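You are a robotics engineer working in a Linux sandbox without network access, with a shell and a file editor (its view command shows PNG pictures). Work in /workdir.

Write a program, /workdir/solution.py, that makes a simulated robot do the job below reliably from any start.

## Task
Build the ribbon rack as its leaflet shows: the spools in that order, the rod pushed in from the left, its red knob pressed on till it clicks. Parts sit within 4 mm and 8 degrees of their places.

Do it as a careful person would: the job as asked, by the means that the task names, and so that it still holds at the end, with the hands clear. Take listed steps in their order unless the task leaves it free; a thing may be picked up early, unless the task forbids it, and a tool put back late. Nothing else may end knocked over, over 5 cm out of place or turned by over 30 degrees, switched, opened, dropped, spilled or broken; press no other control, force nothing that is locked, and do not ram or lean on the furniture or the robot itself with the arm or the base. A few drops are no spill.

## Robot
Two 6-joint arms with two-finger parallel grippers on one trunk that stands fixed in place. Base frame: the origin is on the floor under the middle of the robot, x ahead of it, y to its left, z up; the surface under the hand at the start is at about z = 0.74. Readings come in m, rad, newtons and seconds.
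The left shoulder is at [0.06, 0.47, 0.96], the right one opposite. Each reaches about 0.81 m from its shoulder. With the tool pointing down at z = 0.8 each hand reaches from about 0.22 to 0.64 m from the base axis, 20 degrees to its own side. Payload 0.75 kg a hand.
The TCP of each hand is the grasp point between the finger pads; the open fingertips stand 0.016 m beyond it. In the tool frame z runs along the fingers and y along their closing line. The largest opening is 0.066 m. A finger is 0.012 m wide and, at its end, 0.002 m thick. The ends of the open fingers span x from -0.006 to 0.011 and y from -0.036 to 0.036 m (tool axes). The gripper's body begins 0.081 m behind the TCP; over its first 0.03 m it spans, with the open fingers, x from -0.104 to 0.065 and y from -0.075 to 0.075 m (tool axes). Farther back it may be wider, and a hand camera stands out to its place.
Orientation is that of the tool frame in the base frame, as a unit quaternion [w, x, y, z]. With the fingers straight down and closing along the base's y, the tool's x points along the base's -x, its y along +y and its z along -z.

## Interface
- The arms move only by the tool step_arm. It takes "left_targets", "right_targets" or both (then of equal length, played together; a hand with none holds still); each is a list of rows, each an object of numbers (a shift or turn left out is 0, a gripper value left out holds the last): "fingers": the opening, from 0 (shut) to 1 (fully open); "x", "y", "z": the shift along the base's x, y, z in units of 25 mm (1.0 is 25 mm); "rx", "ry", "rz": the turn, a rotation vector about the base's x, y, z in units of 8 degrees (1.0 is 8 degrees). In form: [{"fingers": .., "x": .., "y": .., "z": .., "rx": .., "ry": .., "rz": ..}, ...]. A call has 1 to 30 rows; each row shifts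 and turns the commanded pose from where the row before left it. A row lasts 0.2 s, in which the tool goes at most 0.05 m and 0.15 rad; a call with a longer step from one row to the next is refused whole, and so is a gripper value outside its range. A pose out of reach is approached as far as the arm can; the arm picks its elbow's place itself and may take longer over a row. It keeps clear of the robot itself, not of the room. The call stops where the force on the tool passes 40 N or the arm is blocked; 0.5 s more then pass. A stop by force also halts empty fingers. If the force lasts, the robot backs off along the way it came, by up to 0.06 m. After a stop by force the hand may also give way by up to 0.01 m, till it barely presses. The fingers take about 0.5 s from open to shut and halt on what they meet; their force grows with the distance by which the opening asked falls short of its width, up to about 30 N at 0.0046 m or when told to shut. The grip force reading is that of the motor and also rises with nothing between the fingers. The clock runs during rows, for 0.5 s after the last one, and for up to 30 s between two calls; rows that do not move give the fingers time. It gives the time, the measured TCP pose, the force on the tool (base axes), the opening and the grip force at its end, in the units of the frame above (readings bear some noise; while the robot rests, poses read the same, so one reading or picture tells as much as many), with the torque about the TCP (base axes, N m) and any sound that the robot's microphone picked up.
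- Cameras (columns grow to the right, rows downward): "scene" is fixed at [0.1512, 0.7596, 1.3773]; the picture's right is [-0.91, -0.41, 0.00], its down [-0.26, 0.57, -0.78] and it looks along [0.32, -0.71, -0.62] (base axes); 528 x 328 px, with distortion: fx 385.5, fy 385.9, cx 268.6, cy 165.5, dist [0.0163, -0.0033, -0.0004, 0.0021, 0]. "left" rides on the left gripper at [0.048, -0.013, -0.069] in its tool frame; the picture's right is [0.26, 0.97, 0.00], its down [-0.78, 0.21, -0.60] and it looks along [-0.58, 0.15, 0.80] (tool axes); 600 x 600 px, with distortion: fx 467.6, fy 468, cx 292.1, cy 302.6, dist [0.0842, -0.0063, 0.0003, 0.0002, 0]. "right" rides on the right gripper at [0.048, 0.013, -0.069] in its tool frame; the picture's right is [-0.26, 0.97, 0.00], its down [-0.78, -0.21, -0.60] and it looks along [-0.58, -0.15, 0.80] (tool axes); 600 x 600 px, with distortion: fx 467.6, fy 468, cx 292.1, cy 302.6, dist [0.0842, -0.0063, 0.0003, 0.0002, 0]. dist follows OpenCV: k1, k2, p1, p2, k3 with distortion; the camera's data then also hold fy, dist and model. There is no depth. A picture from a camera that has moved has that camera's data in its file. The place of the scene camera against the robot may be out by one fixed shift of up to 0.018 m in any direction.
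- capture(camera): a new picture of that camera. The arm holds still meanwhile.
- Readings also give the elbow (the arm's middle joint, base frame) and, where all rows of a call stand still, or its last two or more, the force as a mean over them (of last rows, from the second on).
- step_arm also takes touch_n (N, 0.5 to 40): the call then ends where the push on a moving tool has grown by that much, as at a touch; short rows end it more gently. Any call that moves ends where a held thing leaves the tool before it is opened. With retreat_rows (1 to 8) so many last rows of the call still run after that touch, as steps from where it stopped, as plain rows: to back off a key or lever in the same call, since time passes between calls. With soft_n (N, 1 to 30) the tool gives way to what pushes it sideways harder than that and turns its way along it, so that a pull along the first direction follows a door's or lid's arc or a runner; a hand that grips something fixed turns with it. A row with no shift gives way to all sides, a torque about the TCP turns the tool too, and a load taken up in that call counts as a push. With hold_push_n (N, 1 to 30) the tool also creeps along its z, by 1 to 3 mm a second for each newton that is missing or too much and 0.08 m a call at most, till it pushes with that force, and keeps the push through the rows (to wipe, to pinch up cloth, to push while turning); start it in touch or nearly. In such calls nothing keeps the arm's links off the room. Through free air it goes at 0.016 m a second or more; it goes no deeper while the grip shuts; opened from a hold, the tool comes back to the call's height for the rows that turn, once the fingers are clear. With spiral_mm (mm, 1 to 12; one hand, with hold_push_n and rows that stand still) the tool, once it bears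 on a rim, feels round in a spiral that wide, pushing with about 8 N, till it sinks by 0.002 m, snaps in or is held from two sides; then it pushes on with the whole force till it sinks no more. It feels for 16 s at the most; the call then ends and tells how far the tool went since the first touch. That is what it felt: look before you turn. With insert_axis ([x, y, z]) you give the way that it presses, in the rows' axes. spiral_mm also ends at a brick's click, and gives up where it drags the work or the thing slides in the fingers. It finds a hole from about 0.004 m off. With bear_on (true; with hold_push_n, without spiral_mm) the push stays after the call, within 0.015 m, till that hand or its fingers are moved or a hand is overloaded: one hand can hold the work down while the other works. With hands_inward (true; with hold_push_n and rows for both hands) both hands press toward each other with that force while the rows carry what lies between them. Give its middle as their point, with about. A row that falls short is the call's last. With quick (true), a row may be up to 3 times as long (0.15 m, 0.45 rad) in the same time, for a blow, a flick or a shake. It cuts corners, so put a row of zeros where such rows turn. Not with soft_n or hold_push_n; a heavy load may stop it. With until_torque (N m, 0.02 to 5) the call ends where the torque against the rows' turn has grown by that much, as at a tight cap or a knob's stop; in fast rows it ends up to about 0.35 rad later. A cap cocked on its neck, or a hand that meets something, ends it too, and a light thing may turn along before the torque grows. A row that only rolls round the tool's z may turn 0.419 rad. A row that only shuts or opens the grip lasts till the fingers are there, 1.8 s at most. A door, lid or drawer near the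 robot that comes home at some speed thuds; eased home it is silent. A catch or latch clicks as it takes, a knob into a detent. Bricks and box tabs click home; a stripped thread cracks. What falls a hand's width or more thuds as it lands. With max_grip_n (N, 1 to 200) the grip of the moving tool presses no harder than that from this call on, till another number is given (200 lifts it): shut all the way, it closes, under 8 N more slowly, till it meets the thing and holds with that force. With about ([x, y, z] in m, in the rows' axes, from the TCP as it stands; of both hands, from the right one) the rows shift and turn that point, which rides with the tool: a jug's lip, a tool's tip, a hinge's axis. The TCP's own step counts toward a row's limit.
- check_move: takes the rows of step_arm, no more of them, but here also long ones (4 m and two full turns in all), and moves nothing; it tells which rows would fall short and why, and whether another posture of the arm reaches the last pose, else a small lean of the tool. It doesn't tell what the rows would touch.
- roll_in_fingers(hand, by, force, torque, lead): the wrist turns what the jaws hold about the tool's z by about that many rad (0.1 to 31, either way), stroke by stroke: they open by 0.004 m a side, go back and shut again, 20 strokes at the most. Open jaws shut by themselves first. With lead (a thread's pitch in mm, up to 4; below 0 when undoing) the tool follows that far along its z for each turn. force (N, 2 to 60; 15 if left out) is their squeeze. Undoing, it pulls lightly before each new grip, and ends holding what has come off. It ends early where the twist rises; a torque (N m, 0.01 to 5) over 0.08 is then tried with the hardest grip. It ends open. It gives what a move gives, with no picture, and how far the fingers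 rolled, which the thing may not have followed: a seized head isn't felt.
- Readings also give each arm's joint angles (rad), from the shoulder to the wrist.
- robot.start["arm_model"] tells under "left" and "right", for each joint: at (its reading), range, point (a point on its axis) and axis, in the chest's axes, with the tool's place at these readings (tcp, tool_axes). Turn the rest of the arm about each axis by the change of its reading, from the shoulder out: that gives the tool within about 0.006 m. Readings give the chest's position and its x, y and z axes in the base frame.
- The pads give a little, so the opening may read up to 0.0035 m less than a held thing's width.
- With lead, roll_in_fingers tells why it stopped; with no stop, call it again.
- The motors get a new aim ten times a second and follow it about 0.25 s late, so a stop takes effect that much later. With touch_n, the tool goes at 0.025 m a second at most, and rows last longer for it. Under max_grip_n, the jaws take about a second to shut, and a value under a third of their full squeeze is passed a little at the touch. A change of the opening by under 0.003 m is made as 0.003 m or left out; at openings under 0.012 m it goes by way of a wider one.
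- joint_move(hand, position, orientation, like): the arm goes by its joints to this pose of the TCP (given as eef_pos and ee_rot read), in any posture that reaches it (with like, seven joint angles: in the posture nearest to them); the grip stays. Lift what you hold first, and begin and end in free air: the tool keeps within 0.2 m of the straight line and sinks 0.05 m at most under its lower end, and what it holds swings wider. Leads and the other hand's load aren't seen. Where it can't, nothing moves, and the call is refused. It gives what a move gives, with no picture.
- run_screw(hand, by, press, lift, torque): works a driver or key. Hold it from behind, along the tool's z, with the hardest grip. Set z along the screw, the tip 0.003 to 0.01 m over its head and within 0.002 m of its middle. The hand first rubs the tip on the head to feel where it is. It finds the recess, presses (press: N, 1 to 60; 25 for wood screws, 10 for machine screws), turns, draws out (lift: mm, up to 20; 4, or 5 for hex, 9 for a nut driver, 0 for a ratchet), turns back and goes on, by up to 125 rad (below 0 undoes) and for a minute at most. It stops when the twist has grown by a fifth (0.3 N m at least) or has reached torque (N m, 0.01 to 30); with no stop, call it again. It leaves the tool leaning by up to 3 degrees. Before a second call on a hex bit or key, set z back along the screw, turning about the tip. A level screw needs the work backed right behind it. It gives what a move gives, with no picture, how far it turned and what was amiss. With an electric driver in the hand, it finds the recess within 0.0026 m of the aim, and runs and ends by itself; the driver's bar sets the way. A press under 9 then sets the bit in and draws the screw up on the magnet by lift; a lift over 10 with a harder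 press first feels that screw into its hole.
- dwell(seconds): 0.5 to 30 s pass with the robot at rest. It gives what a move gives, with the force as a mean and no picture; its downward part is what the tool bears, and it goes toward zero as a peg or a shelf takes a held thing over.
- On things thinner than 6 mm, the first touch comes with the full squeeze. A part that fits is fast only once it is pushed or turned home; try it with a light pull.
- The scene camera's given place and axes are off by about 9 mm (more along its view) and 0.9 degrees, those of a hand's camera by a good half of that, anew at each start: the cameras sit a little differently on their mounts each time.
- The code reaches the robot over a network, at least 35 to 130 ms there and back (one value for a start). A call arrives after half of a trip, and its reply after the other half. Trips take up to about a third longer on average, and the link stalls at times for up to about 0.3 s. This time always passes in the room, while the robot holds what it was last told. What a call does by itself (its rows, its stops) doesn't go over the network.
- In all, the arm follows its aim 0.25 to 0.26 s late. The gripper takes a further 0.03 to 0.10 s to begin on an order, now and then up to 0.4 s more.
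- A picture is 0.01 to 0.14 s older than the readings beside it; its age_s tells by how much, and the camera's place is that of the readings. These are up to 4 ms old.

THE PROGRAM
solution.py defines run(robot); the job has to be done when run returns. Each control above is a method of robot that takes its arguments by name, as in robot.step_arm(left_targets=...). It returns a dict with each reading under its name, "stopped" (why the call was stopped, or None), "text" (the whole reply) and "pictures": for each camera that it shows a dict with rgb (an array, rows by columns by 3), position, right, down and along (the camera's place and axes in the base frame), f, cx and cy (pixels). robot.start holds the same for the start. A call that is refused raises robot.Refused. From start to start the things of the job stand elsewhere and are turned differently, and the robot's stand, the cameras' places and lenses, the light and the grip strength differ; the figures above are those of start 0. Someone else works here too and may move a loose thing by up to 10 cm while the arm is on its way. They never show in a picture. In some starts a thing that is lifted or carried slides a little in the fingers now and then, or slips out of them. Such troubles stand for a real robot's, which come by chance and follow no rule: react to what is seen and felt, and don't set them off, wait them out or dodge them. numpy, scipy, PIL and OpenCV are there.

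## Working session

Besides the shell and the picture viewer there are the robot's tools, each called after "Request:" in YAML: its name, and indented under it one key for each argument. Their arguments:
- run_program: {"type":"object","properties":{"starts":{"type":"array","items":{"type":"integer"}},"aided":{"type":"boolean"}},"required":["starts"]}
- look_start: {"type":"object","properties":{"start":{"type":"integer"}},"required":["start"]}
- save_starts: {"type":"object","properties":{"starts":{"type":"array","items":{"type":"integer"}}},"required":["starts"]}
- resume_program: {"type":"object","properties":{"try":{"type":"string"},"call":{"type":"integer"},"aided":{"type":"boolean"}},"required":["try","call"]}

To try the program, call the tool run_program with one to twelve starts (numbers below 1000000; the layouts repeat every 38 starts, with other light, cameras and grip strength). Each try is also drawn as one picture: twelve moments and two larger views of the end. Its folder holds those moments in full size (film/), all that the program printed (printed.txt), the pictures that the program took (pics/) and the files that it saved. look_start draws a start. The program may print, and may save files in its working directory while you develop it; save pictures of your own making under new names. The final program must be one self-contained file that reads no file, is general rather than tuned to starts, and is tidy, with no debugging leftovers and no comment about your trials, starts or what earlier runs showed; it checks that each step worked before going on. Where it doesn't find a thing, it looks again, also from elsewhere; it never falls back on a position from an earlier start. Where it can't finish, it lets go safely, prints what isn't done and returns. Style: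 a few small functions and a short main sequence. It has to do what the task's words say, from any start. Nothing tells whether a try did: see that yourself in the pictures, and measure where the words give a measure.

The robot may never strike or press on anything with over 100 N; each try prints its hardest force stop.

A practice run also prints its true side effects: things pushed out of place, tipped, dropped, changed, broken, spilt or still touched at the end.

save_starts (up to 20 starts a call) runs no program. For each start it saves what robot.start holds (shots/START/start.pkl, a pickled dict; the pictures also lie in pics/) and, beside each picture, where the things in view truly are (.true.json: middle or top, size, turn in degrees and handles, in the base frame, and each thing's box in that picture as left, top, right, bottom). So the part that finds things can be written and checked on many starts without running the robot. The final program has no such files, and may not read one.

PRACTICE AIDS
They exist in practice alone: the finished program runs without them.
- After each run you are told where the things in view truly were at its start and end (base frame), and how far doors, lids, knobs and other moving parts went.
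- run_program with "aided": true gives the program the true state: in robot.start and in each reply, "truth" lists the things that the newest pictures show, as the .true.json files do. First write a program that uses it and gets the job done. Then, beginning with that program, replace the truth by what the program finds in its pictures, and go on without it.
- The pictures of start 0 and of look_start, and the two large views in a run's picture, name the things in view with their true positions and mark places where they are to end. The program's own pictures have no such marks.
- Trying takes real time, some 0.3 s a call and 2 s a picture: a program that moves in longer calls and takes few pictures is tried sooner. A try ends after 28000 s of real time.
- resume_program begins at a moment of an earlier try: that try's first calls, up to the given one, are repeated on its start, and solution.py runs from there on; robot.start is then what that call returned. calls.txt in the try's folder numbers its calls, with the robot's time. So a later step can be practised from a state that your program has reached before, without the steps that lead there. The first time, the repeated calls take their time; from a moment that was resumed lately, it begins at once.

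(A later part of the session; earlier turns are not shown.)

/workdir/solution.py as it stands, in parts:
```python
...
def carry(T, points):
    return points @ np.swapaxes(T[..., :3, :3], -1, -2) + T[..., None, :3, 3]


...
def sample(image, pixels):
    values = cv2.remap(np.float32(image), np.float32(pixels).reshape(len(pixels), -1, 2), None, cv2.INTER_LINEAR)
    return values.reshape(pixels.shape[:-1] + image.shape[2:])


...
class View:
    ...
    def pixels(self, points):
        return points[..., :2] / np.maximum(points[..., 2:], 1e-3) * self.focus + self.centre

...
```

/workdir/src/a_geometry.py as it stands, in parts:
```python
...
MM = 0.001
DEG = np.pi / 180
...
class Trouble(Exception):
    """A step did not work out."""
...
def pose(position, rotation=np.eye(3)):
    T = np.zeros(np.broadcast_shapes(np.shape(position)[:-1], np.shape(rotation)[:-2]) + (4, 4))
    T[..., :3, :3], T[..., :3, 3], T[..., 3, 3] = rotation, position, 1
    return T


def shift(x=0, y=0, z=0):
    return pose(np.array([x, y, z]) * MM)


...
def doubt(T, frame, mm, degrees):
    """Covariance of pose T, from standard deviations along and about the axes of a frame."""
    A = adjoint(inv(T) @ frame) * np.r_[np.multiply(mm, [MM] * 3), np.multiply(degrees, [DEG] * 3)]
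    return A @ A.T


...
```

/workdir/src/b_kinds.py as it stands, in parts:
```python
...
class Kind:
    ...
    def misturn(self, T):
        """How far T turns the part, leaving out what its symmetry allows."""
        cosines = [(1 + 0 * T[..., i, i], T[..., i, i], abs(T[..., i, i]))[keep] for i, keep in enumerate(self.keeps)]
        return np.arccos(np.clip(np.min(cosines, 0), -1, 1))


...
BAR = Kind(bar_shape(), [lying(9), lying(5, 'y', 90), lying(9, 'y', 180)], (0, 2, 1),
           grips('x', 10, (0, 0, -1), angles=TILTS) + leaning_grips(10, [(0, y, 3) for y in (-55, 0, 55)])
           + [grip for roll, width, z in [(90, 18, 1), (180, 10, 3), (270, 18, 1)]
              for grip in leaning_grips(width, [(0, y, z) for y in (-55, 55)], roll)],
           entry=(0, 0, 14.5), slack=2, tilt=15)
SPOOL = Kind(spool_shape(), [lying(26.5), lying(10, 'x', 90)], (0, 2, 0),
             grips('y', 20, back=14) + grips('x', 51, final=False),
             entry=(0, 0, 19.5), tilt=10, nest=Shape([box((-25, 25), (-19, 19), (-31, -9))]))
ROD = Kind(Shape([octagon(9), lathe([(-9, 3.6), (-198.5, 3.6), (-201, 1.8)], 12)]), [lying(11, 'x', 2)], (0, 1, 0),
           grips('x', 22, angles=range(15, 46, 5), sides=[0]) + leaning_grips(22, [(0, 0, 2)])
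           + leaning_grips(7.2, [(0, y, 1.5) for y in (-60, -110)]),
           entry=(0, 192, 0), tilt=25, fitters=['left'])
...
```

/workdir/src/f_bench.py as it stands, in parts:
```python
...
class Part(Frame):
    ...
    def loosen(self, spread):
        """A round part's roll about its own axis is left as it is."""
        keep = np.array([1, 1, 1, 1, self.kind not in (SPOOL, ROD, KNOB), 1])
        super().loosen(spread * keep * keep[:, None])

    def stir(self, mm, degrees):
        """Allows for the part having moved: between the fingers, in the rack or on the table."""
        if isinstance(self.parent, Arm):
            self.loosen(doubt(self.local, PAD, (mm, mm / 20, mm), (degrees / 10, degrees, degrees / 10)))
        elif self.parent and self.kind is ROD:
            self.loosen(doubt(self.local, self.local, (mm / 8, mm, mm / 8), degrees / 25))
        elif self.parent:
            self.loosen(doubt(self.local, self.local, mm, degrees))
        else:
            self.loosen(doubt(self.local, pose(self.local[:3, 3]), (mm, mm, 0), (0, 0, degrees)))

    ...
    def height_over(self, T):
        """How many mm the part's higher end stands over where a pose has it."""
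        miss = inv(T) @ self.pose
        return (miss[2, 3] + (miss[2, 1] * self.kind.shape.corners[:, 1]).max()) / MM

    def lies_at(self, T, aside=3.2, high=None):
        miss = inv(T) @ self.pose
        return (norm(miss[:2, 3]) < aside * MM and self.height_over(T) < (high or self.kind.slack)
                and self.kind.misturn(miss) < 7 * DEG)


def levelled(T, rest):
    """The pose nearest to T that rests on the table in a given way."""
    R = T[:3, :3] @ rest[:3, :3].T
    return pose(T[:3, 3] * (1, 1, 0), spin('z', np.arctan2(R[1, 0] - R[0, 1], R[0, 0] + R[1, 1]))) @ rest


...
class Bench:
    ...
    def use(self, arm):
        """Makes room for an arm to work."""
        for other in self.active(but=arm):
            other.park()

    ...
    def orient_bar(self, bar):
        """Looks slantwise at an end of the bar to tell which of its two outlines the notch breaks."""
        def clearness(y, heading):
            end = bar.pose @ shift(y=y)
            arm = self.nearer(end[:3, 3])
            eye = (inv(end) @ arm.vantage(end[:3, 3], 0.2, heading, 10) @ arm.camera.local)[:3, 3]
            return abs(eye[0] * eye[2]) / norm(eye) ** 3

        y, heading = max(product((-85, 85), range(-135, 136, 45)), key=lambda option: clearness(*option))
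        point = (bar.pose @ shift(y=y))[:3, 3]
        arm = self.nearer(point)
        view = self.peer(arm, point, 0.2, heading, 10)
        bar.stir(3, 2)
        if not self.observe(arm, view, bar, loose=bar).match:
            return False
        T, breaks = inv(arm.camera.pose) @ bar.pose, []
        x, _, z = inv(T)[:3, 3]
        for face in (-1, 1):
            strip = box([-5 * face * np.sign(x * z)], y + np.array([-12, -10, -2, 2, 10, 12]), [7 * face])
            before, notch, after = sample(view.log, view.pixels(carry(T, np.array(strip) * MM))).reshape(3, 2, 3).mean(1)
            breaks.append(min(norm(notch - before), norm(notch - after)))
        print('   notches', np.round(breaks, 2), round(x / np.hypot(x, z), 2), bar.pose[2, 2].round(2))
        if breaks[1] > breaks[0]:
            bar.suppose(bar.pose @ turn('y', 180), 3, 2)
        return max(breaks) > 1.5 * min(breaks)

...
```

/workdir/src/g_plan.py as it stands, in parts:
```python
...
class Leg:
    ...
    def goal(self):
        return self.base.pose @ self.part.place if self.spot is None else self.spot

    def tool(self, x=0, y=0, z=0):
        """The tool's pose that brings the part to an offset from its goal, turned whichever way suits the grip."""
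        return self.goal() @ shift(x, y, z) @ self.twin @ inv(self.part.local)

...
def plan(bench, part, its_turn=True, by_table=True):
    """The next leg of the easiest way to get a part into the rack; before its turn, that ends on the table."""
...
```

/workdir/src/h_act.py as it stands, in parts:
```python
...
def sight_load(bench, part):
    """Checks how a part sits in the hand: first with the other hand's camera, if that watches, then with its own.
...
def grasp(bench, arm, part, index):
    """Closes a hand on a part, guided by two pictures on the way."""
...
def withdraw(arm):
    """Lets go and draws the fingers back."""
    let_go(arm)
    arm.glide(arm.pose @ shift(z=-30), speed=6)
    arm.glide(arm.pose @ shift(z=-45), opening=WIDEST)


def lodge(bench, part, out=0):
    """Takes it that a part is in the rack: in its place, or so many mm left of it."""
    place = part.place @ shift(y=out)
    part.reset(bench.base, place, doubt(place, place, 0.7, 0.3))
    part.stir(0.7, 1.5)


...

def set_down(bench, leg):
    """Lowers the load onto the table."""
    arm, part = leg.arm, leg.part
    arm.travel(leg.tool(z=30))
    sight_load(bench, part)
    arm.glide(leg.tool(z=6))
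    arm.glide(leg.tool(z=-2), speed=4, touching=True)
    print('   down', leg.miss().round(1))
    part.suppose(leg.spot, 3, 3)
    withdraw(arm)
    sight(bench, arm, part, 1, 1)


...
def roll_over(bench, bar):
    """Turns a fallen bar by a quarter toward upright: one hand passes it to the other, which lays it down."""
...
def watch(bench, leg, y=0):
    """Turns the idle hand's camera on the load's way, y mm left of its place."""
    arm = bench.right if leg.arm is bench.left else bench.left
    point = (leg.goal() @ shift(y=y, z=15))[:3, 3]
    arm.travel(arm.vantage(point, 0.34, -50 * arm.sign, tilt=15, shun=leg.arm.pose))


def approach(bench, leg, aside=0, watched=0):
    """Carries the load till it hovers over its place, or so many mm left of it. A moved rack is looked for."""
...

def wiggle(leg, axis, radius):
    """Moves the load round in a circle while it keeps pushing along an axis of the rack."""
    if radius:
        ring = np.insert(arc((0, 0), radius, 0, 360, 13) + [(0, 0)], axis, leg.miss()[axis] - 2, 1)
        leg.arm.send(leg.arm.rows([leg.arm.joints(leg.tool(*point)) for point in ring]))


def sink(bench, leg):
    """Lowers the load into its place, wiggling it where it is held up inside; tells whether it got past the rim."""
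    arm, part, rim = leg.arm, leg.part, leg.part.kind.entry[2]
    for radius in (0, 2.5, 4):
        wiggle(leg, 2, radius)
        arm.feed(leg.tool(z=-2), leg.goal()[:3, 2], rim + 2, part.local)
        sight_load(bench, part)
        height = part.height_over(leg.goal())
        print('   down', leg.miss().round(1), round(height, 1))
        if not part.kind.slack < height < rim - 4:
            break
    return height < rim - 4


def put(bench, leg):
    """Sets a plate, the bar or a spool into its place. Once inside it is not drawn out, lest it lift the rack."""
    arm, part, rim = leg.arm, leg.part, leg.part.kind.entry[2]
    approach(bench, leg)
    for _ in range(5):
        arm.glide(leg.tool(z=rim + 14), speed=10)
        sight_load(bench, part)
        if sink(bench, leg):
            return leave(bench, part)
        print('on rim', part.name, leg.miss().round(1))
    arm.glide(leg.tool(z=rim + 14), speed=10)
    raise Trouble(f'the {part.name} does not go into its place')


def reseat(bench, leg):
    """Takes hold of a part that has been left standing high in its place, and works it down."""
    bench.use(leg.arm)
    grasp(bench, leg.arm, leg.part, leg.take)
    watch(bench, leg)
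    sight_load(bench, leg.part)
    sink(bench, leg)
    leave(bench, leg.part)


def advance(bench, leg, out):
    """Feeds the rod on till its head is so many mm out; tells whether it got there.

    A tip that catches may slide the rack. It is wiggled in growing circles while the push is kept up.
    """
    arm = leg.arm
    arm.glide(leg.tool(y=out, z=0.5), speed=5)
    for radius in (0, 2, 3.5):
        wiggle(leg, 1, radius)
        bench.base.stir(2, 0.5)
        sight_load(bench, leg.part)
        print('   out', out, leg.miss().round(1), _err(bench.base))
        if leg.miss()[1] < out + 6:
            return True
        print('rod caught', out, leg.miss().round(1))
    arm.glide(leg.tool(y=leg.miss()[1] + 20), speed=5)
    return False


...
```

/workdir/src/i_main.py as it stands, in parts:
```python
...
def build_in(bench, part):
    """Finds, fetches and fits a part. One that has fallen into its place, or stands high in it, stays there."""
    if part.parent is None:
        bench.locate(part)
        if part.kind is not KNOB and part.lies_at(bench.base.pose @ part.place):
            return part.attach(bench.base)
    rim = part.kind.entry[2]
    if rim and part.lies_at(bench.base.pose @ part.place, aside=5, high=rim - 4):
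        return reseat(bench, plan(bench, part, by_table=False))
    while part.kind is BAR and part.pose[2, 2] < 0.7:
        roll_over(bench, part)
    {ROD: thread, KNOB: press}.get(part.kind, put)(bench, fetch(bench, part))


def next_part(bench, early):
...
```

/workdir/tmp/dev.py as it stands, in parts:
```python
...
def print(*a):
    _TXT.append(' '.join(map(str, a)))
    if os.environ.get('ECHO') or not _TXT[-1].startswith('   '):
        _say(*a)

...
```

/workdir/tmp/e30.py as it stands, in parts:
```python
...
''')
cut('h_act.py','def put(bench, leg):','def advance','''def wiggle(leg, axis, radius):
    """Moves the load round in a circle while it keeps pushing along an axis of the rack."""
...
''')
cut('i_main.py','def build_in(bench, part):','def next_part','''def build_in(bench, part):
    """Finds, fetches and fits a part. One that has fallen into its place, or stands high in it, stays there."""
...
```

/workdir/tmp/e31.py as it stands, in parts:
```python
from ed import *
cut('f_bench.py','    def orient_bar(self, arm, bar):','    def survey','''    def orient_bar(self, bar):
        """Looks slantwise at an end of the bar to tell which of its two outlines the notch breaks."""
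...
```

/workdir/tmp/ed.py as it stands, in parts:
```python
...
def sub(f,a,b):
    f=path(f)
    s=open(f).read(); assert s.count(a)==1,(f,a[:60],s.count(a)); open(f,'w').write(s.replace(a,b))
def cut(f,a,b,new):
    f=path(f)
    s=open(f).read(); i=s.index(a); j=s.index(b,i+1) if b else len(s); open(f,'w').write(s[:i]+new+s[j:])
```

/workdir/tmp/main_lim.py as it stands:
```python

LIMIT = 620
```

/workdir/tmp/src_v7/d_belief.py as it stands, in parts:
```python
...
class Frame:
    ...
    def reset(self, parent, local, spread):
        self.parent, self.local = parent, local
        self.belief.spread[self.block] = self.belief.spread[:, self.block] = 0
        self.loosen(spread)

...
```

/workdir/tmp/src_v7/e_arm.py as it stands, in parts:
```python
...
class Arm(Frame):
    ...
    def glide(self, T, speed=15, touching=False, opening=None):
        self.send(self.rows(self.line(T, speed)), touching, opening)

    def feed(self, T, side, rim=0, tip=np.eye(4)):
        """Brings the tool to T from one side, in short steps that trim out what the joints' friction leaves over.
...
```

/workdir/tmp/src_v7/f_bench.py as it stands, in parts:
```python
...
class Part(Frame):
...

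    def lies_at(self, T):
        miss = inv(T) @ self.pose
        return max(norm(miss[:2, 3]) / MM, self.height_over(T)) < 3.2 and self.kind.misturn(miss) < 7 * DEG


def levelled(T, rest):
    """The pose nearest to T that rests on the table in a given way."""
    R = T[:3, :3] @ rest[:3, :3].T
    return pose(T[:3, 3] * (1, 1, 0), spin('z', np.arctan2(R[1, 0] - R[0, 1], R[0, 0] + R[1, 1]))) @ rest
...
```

```bash
cd /workdir/tmp; cat > e32.py <<'E'
from ed import *
cut('f_bench.py','    def lies_at(self, T','\n\ndef levelled','''    def lies_at(self, T):
        miss = inv(T) @ self.pose
        return norm(miss[:2, 3]) < 3.2 * MM and self.height_over(T) < self.kind.slack and self.kind.misturn(miss) < 7 * DEG

    def inside(self, T):
        """Whether the part has sunk past the rim of its place at T."""
        return norm((inv(T) @ self.pose)[:2, 3]) < 9 * MM and abs(self.height_over(T)) < self.kind.entry[2] - 4
''')
sub('f_bench.py','''        elif self.parent:
            self.loosen(doubt(self.local, self.local, mm, degrees))
''','''        elif self.parent:
            self.loosen(doubt(self.local, self.local, mm, (degrees, degrees / 4 if self.kind is BAR else degrees, degrees)))
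''')
cut('h_act.py','def lodge(bench','def set_down','''def lodge(bench, part, out=0, up=0):
    """Takes it that a part is in the rack: in its place, or so many mm left of it or above it."""
    place = part.place @ shift(y=out, z=up)
    part.reset(bench.base, place, doubt(place, place, 0.7, 0.3))
    part.stir(0.7, 1.5)


def leave(bench, part, up=0):
    """Lets go of a part that is in the rack."""
    arm = part.parent
    lodge(bench, part, up=up)
    withdraw(arm)


''')
cut('h_act.py','def sink(bench','def advance','''def sink(bench, leg):
    """Lowers the load into its place, wiggling it where it is held up inside; gives how high it is left."""
    arm, part = leg.arm, leg.part
    for radius in (0, 2.5, 4):
        wiggle(leg, 2, radius)
        arm.feed(leg.tool(z=-2), leg.goal()[:3, 2], part.kind.entry[2] + 2, part.local)
        sight_load(bench, part)
        height = part.height_over(leg.goal())
        print('   down', leg.miss().round(1), round(height, 1))
        if height < part.kind.slack:
            return 0
        if not part.inside(leg.goal()):
            break
    return height


def put(bench, leg):
    """Sets a plate, the bar or a spool into its place. Once inside it is not drawn out, lest it lift the rack."""
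    arm, part, rim = leg.arm, leg.part, leg.part.kind.entry[2]
    approach(bench, leg)
    for _ in range(5):
        arm.glide(leg.tool(z=rim + 14), speed=10)
        sight_load(bench, part)
        height = sink(bench, leg)
        if part.inside(leg.goal()):
            return leave(bench, part, height)
        print('on rim', part.name, leg.miss().round(1))
    arm.glide(leg.tool(z=rim + 14), speed=10)
    raise Trouble(f'the {part.name} does not go into its place')


def reseat(bench, part):
    """Takes hold of a part that has been left standing high in its place, and works it down."""
    leg = plan(bench, part, by_table=False)
    bench.use(leg.arm)
    grasp(bench, leg.arm, part, leg.take)
    watch(bench, leg)
    sight_load(bench, part)
    leave(bench, part, sink(bench, leg))


''')
cut('i_main.py','    rim = part.kind.entry[2]','    {ROD: thread','''    while part.kind is BAR and part.pose[2, 2] < 0.7:
        roll_over(bench, part)
    if part.inside(bench.base.pose @ part.place):
        return reseat(bench, part)
''')
E
python3 e32.py; cd ..; cat > tmp/main_high.py <<'E'


# ---- dev: the bar is set in with a biased aim
LIMIT = 900
_put0, _D = put, {}


def put(bench, leg):
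    part = leg.part
    if part.kind is not BAR or _D:
        return _put0(bench, leg)
    _D['sign'] = np.random.default_rng(int(bench.robot.start['pictures']['left']['rgb'].astype(np.int64).sum())).choice([-1, 1])
    place = part.place
    part.place = place @ shift(y=3.3 * _D['sign'])
    _put0(bench, leg)
    part.place = place


_build0 = build_in


def build_in(bench, part):
    if part.kind is SPOOL:
        raise SystemExit('bar done')
    return _build0(bench, part)
E
./mk.sh tmp/main_high.py
```

```text
1962 solution.py
```

Request:
run_program:
  starts: [2054,2060,2062,2069,2081,3066]
  aided: true

```text
start 2054: the program crashed; ended at 343 s after 223 calls; force stops 0; side effects: none; picture: runs/040_start2054/film.png
truly, at the start (base frame, m): end plate middle [0.289, -0.129, 0.779], turned -77.0 degrees; end plate middle [0.299, -0.175, 0.779], turned -77.0 degrees; measuring bar middle [0.285, 0.011, 0.749], turned 122.0 degrees; ribbon spool middle [0.488, -0.135, 0.771], turned 179.0 degrees; ribbon spool middle [0.488, -0.063, 0.771], turned 179.0 degrees; ribbon spool middle [0.487, -0.171, 0.771], turned 179.0 degrees; ribbon spool middle [0.488, -0.099, 0.771], turned 179.0 degrees; ribbon rod middle [0.285, 0.347, 0.748], turned 96.0 degrees; rod knob middle [0.3, 0.196, 0.751], turned -169.0 degrees; ribbon rack base middle [0.443, 0.095, 0.762], turned -90.0 degrees; slotted holder middle [0.312, -0.148, 0.75], turned -77.0 degrees; ribbon rack leaflet middle [0.671, 0.235, 0.873], turned -104.0 degrees; spool pin middle [0.335, 0.49, 0.781], turned 0.0 degrees; cone holder middle [0.445, 0.485, 0.76], turned 0.0 degrees; card reel holder middle [0.488, -0.117, 0.751], turned -91.0 degrees; spool pin middle [0.335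, 0.53, 0.781], turned 0.0 degrees
truly, at the end (base frame, m): end plate middle [0.436, 0.01, 0.779], turned -90.0 degrees; end plate middle [0.436, 0.18, 0.779], turned -90.0 degrees; measuring bar middle [0.403, 0.096, 0.776], turned 90.0 degrees; ribbon spool middle [0.488, -0.135, 0.771], turned 179.0 degrees; ribbon spool middle [0.488, -0.063, 0.771], turned 179.0 degrees; ribbon spool middle [0.487, -0.171, 0.771], turned 179.0 degrees; ribbon spool middle [0.488, -0.099, 0.771], turned 179.0 degrees; ribbon rod middle [0.285, 0.347, 0.748], turned 96.0 degrees; rod knob middle [0.3, 0.196, 0.751], turned -169.0 degrees; ribbon rack base middle [0.443, 0.095, 0.762], turned -90.0 degrees; slotted holder middle [0.312, -0.149, 0.75], turned -78.0 degrees; card reel holder middle [0.488, -0.117, 0.751], turned -91.0 degrees; ribbon rack leaflet middle [0.671, 0.235, 0.873], turned -104.0 degrees; cone holder middle [0.445, 0.485, 0.76], turned 0.0 degrees; spool pin middle [0.335, 0.49, 0.781], turned 0.0 degrees; spool pin middle [0.335, 0.53, 0.781], turned 0.0 degrees
calls 224 clock 342.3 real 524 cpu 68
bar done

start 2060: the program crashed; ended at 279 s after 173 calls; force stops 0; side effects: none; picture: runs/040_start2060/film.png
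truly, at the start (base frame, m): end plate middle [0.296, -0.297, 0.779], turned -83.0 degrees; end plate middle [0.302, -0.345, 0.779], turned -83.0 degrees; measuring bar middle [0.267, -0.145, 0.749], turned -68.0 degrees; ribbon spool middle [0.457, -0.272, 0.771], turned -172.0 degrees; ribbon spool middle [0.447, -0.2, 0.771], turned -172.0 degrees; ribbon spool middle [0.463, -0.307, 0.771], turned -172.0 degrees; ribbon spool middle [0.452, -0.236, 0.771], turned -172.0 degrees; ribbon rod middle [0.222, 0.138, 0.748], turned 102.0 degrees; rod knob middle [0.412, 0.145, 0.751], turned 125.0 degrees; ribbon rack base middle [0.393, -0.055, 0.762], turned -90.0 degrees; slotted holder middle [0.317, -0.319, 0.75], turned -83.0 degrees; card reel holder middle [0.455, -0.254, 0.751], turned -82.0 degrees; ribbon rack leaflet middle [0.679, -0.031, 0.873], turned -86.0 degrees; spool pin middle [0.285, 0.34, 0.781], turned 0.0 degrees; cone holder middle [0.395, 0.335, 0.76], turned 0.0 degrees; spool pin middle [0.285, 0.38, 0.781], turned 0.0 degrees
truly, at the end (base frame, m): end plate middle [0.387, -0.14, 0.779], turned -90.0 degrees; end plate middle [0.387, 0.03, 0.779], turned -90.0 degrees; measuring bar middle [0.354, -0.055, 0.776], turned -90.0 degrees; ribbon spool middle [0.457, -0.272, 0.771], turned -172.0 degrees; ribbon spool middle [0.447, -0.2, 0.771], turned -172.0 degrees; ribbon spool middle [0.463, -0.307, 0.771], turned -172.0 degrees; ribbon spool middle [0.452, -0.236, 0.771], turned -172.0 degrees; ribbon rod middle [0.222, 0.138, 0.748], turned 102.0 degrees; rod knob middle [0.412, 0.145, 0.751], turned 125.0 degrees; ribbon rack base middle [0.393, -0.055, 0.762], turned -90.0 degrees; card reel holder middle [0.455, -0.254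, 0.751], turned -82.0 degrees; slotted holder middle [0.317, -0.324, 0.75], turned -84.0 degrees; spool pin middle [0.285, 0.34, 0.781], turned 0.0 degrees; ribbon rack leaflet middle [0.679, -0.031, 0.873], turned -86.0 degrees; spool pin middle [0.285, 0.38, 0.781], turned 0.0 degrees; cone holder middle [0.395, 0.335, 0.76], turned 0.0 degrees
calls 174 clock 278.6 real 429 cpu 67
bar done

start 2062: the program crashed; ended at 327 s after 207 calls; force stops 0; side effects: none; picture: runs/040_start2062/film.png
truly, at the start (base frame, m): end plate middle [0.339, -0.234, 0.779], turned -112.0 degrees; end plate middle [0.321, -0.279, 0.779], turned -112.0 degrees; measuring bar middle [0.399, -0.029, 0.749], turned -84.0 degrees; ribbon spool middle [0.501, -0.252, 0.771], turned 150.0 degrees; ribbon spool middle [0.537, -0.19, 0.771], turned 150.0 degrees; ribbon spool middle [0.483, -0.283, 0.771], turned 150.0 degrees; ribbon spool middle [0.519, -0.221, 0.771], turned 150.0 degrees; ribbon rod middle [0.307, 0.153, 0.748], turned 107.0 degrees; rod knob middle [0.427, 0.137, 0.751], turned 138.0 degrees; slotted holder middle [0.347, -0.263, 0.75], turned -112.0 degrees; card reel holder middle [0.51, -0.236, 0.751], turned -120.0 degrees; ribbon rack base middle [0.493, -0.005, 0.762], turned -90.0 degrees; spool pin middle [0.385, 0.39, 0.781], turned 0.0 degrees
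truly, at the end (base frame, m): end plate middle [0.485, 0.079, 0.779], turned -90.0 degrees; end plate middle [0.485, -0.091, 0.779], turned -90.0 degrees; measuring bar middle [0.452, -0.006, 0.776], turned -90.0 degrees; ribbon spool middle [0.501, -0.252, 0.771], turned 150.0 degrees; ribbon spool middle [0.537, -0.19, 0.771], turned 150.0 degrees; ribbon spool middle [0.483, -0.283, 0.771], turned 150.0 degrees; ribbon spool middle [0.519, -0.221, 0.771], turned 150.0 degrees; ribbon rod middle [0.307, 0.153, 0.748], turned 107.0 degrees; rod knob middle [0.427, 0.137, 0.751], turned 138.0 degrees; ribbon rack base middle [0.492, -0.006, 0.762], turned -90.0 degrees; card reel holder middle [0.51, -0.236, 0.751], turned -120.0 degrees; slotted holder middle [0.343, -0.268, 0.75], turned -111.0 degrees; ribbon rack leaflet middle [0.757, 0.044, 0.873], turned -101.0 degrees; spool pin middle [0.385, 0.39, 0.781], turned 0.0 degrees; spool pin middle [0.385, 0.43, 0.781], turned 0.0 degrees; cone holder middle [0.495, 0.385, 0.76], turned 0.0 degrees
calls 208 clock 327.2 real 500 cpu 68
bar done

start 2069: the program crashed; ended at 328 s after 202 calls; force stops 0; side effects: none; picture: runs/040_start2069/film.png
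truly, at the start (base frame, m): end plate middle [0.327, -0.21, 0.779], turned -75.0 degrees; end plate middle [0.339, -0.256, 0.779], turned -75.0 degrees; measuring bar middle [0.366, -0.059, 0.749], turned -110.0 degrees; ribbon spool middle [0.579, -0.271, 0.771], turned -173.0 degrees; ribbon spool middle [0.57, -0.2, 0.771], turned -173.0 degrees; ribbon spool middle [0.583, -0.307, 0.771], turned -173.0 degrees; ribbon spool middle [0.575, -0.236, 0.771], turned -173.0 degrees; ribbon rod middle [0.306, 0.164, 0.748], turned 98.0 degrees; rod knob middle [0.459, 0.166, 0.751], turned 119.0 degrees; slotted holder middle [0.351, -0.228, 0.75], turned -75.0 degrees; ribbon rack base middle [0.493, -0.005, 0.762], turned -90.0 degrees; card reel holder middle [0.577, -0.253, 0.751], turned -83.0 degrees; spool pin middle [0.385, 0.39, 0.781], turned 0.0 degrees; cone holder middle [0.495, 0.385, 0.76], turned 0.0 degrees; pin holder middle [0.385, 0.43, 0.751], turned -90.0 degrees
truly, at the end (base frame, m): end plate middle [0.486, -0.09, 0.779], turned -90.0 degrees; end plate middle [0.487, 0.08, 0.779], turned -90.0 degrees; measuring bar middle [0.453, -0.005, 0.776], turned -90.0 degrees; ribbon spool middle [0.579, -0.271, 0.771], turned -173.0 degrees; ribbon spool middle [0.57, -0.2, 0.771], turned -173.0 degrees; ribbon spool middle [0.583, -0.307, 0.771], turned -173.0 degrees; ribbon spool middle [0.575, -0.236, 0.771], turned -173.0 degrees; ribbon rod middle [0.306, 0.164, 0.748], turned 98.0 degrees; rod knob middle [0.459, 0.166, 0.751], turned 119.0 degrees; ribbon rack base middle [0.493, -0.005, 0.762], turned -90.0 degrees; slotted holder middle [0.35, -0.23, 0.75], turned -76.0 degrees; card reel holder middle [0.577, -0.253, 0.751],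 turned -83.0 degrees; ribbon rack leaflet middle [0.774, -0.026, 0.873], turned -88.0 degrees; spool pin middle [0.385, 0.39, 0.781], turned 0.0 degrees; spool pin middle [0.385, 0.43, 0.781], turned 0.0 degrees; pin holder middle [0.385, 0.43, 0.751], turned -90.0 degrees
calls 203 clock 328.0 real 478 cpu 77
bar done

start 2081: the program crashed; ended at 435 s after 292 calls; force stops 0; side effects: none; picture: runs/040_start2081/film.png
truly, at the start (base frame, m): end plate middle [0.291, -0.181, 0.779], turned -76.0 degrees; end plate middle [0.303, -0.228, 0.779], turned -76.0 degrees; measuring bar middle [0.285, -0.028, 0.749], turned -127.0 degrees; ribbon spool middle [0.531, -0.213, 0.771], turned -163.0 degrees; ribbon spool middle [0.51, -0.145, 0.771], turned -163.0 degrees; ribbon spool middle [0.542, -0.248, 0.771], turned -163.0 degrees; ribbon spool middle [0.521, -0.179, 0.771], turned -163.0 degrees; ribbon rod middle [0.274, 0.271, 0.748], turned 99.0 degrees; rod knob middle [0.359, 0.233, 0.751], turned 140.0 degrees; slotted holder middle [0.315, -0.2, 0.75], turned -76.0 degrees; ribbon rack base middle [0.443, 0.045, 0.762], turned -90.0 degrees; card reel holder middle [0.526, -0.196, 0.751], turned -73.0 degrees; spool pin middle [0.335, 0.44, 0.781], turned 0.0 degrees; cone holder middle [0.445, 0.435, 0.76], turned 0.0 degrees; spool pin middle [0.335, 0.48, 0.781], turned 0.0 degrees; pin holder middle [0.335, 0.48, 0.751], turned -90.0 degrees
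truly, at the end (base frame, m): end plate middle [0.439, -0.04, 0.779], turned -89.0 degrees; end plate middle [0.438, 0.13, 0.779], turned -89.0 degrees; measuring bar middle [0.405, 0.044, 0.776], turned -90.0 degrees; ribbon spool middle [0.531, -0.213, 0.771], turned -163.0 degrees; ribbon spool middle [0.51, -0.145, 0.771], turned -163.0 degrees; ribbon spool middle [0.542, -0.248, 0.771], turned -163.0 degrees; ribbon spool middle [0.521, -0.179, 0.771], turned -163.0 degrees; ribbon rod middle [0.274, 0.271, 0.748], turned 99.0 degrees; rod knob middle [0.359, 0.233, 0.751], turned 140.0 degrees; ribbon rack base middle [0.445, 0.045, 0.762], turned -90.0 degrees; slotted holder middle [0.315, -0.203, 0.75], turned -76.0 degrees; card reel holder middle [0.526, -0.196, 0.751], turned -73.0 degrees; ribbon rack leaflet middle [0.755, 0.124, 0.873], turned -92.0 degrees; cone holder middle [0.445, 0.435, 0.76], turned 0.0 degrees; spool pin middle [0.335, 0.44, 0.781], turned 0.0 degrees; spool pin middle [0.335, 0.48, 0.781], turned 0.0 degrees
on rim measuring bar [ 2.4 -1.  14.8]
The measuring bar was not seen in its place.
calls 293 clock 435.0 real 654 cpu 91
bar done

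start 3066: the program crashed; ended at 402 s after 247 calls; force stops 0; side effects: none; picture: runs/040_start3066/film.png
truly, at the start (base frame, m): end plate middle [0.43, -0.095, 0.779], turned -114.0 degrees; end plate middle [0.41, -0.139, 0.779], turned -114.0 degrees; measuring bar middle [0.321, 0.003, 0.749], turned -86.0 degrees; ribbon spool middle [0.595, -0.167, 0.771], turned -179.0 degrees; ribbon spool middle [0.594, -0.095, 0.771], turned -179.0 degrees; ribbon spool middle [0.595, -0.203, 0.771], turned -179.0 degrees; ribbon spool middle [0.594, -0.131, 0.771], turned -179.0 degrees; ribbon rod middle [0.321, 0.273, 0.748], turned 98.0 degrees; rod knob middle [0.4, 0.182, 0.751], turned 174.0 degrees; ribbon rack base middle [0.493, 0.095, 0.762], turned -90.0 degrees; slotted holder middle [0.437, -0.125, 0.75], turned -114.0 degrees; spool pin middle [0.385, 0.49, 0.781], turned 0.0 degrees
truly, at the end (base frame, m): end plate middle [0.488, 0.18, 0.779], turned -90.0 degrees; end plate middle [0.487, 0.01, 0.779], turned -90.0 degrees; measuring bar middle [0.454, 0.094, 0.776], turned -90.0 degrees; ribbon spool middle [0.595, -0.167, 0.771], turned -179.0 degrees; ribbon spool middle [0.594, -0.095, 0.771], turned -179.0 degrees; ribbon spool middle [0.595, -0.203, 0.771], turned -179.0 degrees; ribbon spool middle [0.594, -0.131, 0.771], turned -179.0 degrees; ribbon rod middle [0.321, 0.273, 0.748], turned 98.0 degrees; rod knob middle [0.4, 0.182, 0.751], turned 174.0 degrees; ribbon rack base middle [0.494, 0.095, 0.762], turned -90.0 degrees; slotted holder middle [0.437, -0.124, 0.75], turned -114.0 degrees; ribbon rack leaflet middle [0.776, 0.06, 0.873], turned -81.0 degrees; card reel holder middle [0.594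, -0.149, 0.751], turned -89.0 degrees; cone holder middle [0.495, 0.485, 0.76], turned 0.0 degrees; spool pin middle [0.385, 0.49, 0.781], turned 0.0 degrees; pin holder middle [0.385, 0.53, 0.751], turned -90.0 degrees
The measuring bar was not seen in its place.
calls 248 clock 401.4 real 567 cpu 82
bar done
```

```bash
cd /workdir; for r in runs/040_*; do echo "#### $r"; awk '/== put.*measuring/{f=1} f' $r/log.txt | grep -E "RESEAT|gripped|down|Trouble|lies meas|!!|on rim|not seen" | sed -e 's/  */ /g' | cut -c1-130; done
```

```text
#### runs/040_start2054
 down [ 0.6 -1. 3.5] 3.6
 down [ 0.5 -1.7 3.6] 4.0
 down [-0.3 -2.1 -0.5] -0.2
 lies measuring bar [-0.2 3. -0.8 -1. 0.6 0.1]
#### runs/040_start2060
 down [ 0.5 3.1 -0.7] 0.3
 lies measuring bar [ 0.6 -2.3 -0.7 1. -0.4 0.6]
#### runs/040_start2062
 down [0.4 2.1 5.2] 5.7
 down [0.3 2.9 0.6] 1.3
 lies measuring bar [ 0.7 -0.7 -0.7 0.1 -0.2 0.2]
#### runs/040_start2069
 down [ 0.1 2.6 -0.8] -0.7
 lies measuring bar [ 0.6 -1. -0.7 0.2 -0.4 -0. ]
#### runs/040_start2081
 down [ 2.4 -1. 14.8] 15.0
on rim measuring bar [ 2.4 -1. 14.8]
 down [ 1.2 -2.2 4.9] 5.1
 down [ 1.2 -2. 5. ] 5.3
 down [ 1.3 -2.5 4.9] 5.0
 lies measuring bar [ 0.4 -3.2 4.5 -0.1 0. -0.1]
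 lies measuring bar [ 0.7 -3.6 4.4 -0.1 -0.2 -0.2]
 lies measuring bar [ 0.4 -3.6 4.3 -0.3 0. -0.2]
 lies measuring bar [ 0.6 -3.8 3.9 0.2 0.4 0. ]
 lies measuring bar [ 0.5 -3.6 3.7 0. 0.5 -0.1]
 lies measuring bar [ 1. -3.6 4. -0.3 0.2 -0.3]
The measuring bar was not seen in its place.
 gripped 0.0092 [-0.1 -0.9 0.2 0.3 0.2 0.2]
 down [ 1.7 -3.1 3.9] 4.2
 down [ 1.6 -0.1 -0.7] 0.5
 lies measuring bar [ 0.7 0.2 -0.7 -0.3 -0.2 -0.2]
#### runs/040_start3066
 down [ 0.7 -0.1 3.9] 4.7
 down [ 0.6 -0.9 4.1] 4.8
 down [ 0.6 -2.1 3.9] 4.5
 lies measuring bar [ 0.6 -3.5 3.9 -1.5 0.2 -0.1]
 lies measuring bar [ 1.3 -5.7 4. -0. 0.1 0. ]
 lies measuring bar [ 0.9 -6.1 3.8 -0.7 0.2 -0.2]
 lies measuring bar [ 0.9 -6.5 3.5 0. 0.5 0.2]
 lies measuring bar [ 0.6 -6. 3.6 -0.3 0.3 -0. ]
 lies measuring bar [ 0.9 -6.2 3.6 -0.7 0.3 -0.2]
The measuring bar was not seen in its place.
 gripped 0.0093 [-0.9 -0.7 0.5 0.2 0.3 -0.5]
 down [ 0.3 -6. 4.2] 4.2
 down [ 0.1 0.7 -1.1] -0.9
 lies measuring bar [ 0. 0.1 -1. -0.5 0.3 -0. ]
```

```bash
cd /workdir/tmp; python3 - <<'E'
from ed import *
sub('h_act.py','def wiggle(leg, axis, radius):','def wiggle(leg, axis, radius, touching=False):')
sub('h_act.py','for point in ring]))','for point in ring]), touching)')
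sub('h_act.py','''    for radius in (0, 2.5, 4):
        wiggle(leg, 2, radius)''','''    for radius in (0, 3, 5):
        wiggle(leg, 2, radius, touching=True)''')
sub('f_bench.py','''        return norm(miss[:2, 3]) < 3.2 * MM and self.height_over(T) < self.kind.slack and self.kind.misturn(miss) < 7 * DEG''',
'''        low = self.height_over(T) < self.kind.slack
        return low and norm(miss[:2, 3]) < 3.2 * MM and self.kind.misturn(miss) < 7 * DEG''')
sub('f_bench.py','''            self.loosen(doubt(self.local, self.local, mm, (degrees, degrees / 4 if self.kind is BAR else degrees, degrees)))''',
'''            roll = degrees / 4 if self.kind is BAR else degrees
            self.loosen(doubt(self.local, self.local, mm, (degrees, roll, degrees)))''')
sub('f_bench.py','''            before, notch, after = sample(view.log, view.pixels(carry(T, np.array(strip) * MM))).reshape(3, 2, 3).mean(1)
''','''            colours = sample(view.log, view.pixels(carry(T, np.array(strip) * MM)))
            before, notch, after = colours.reshape(3, 2, 3).mean(1)
''')
E
cd ..; ./fin.sh; awk 'length>120{print FILENAME": "FNR}' solution.py; python3 -m pyflakes solution.py 2>&1 | head; cp solution.py tmp/final_v3.py; cp -r src tmp/src_v8; echo "LIMIT = 4000" > tmp/main_lim.py; ./mk.sh tmp/main_lim.py
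```

```text
1728 solution.py
python3.13: No module named pyflakes
1941 solution.py
```

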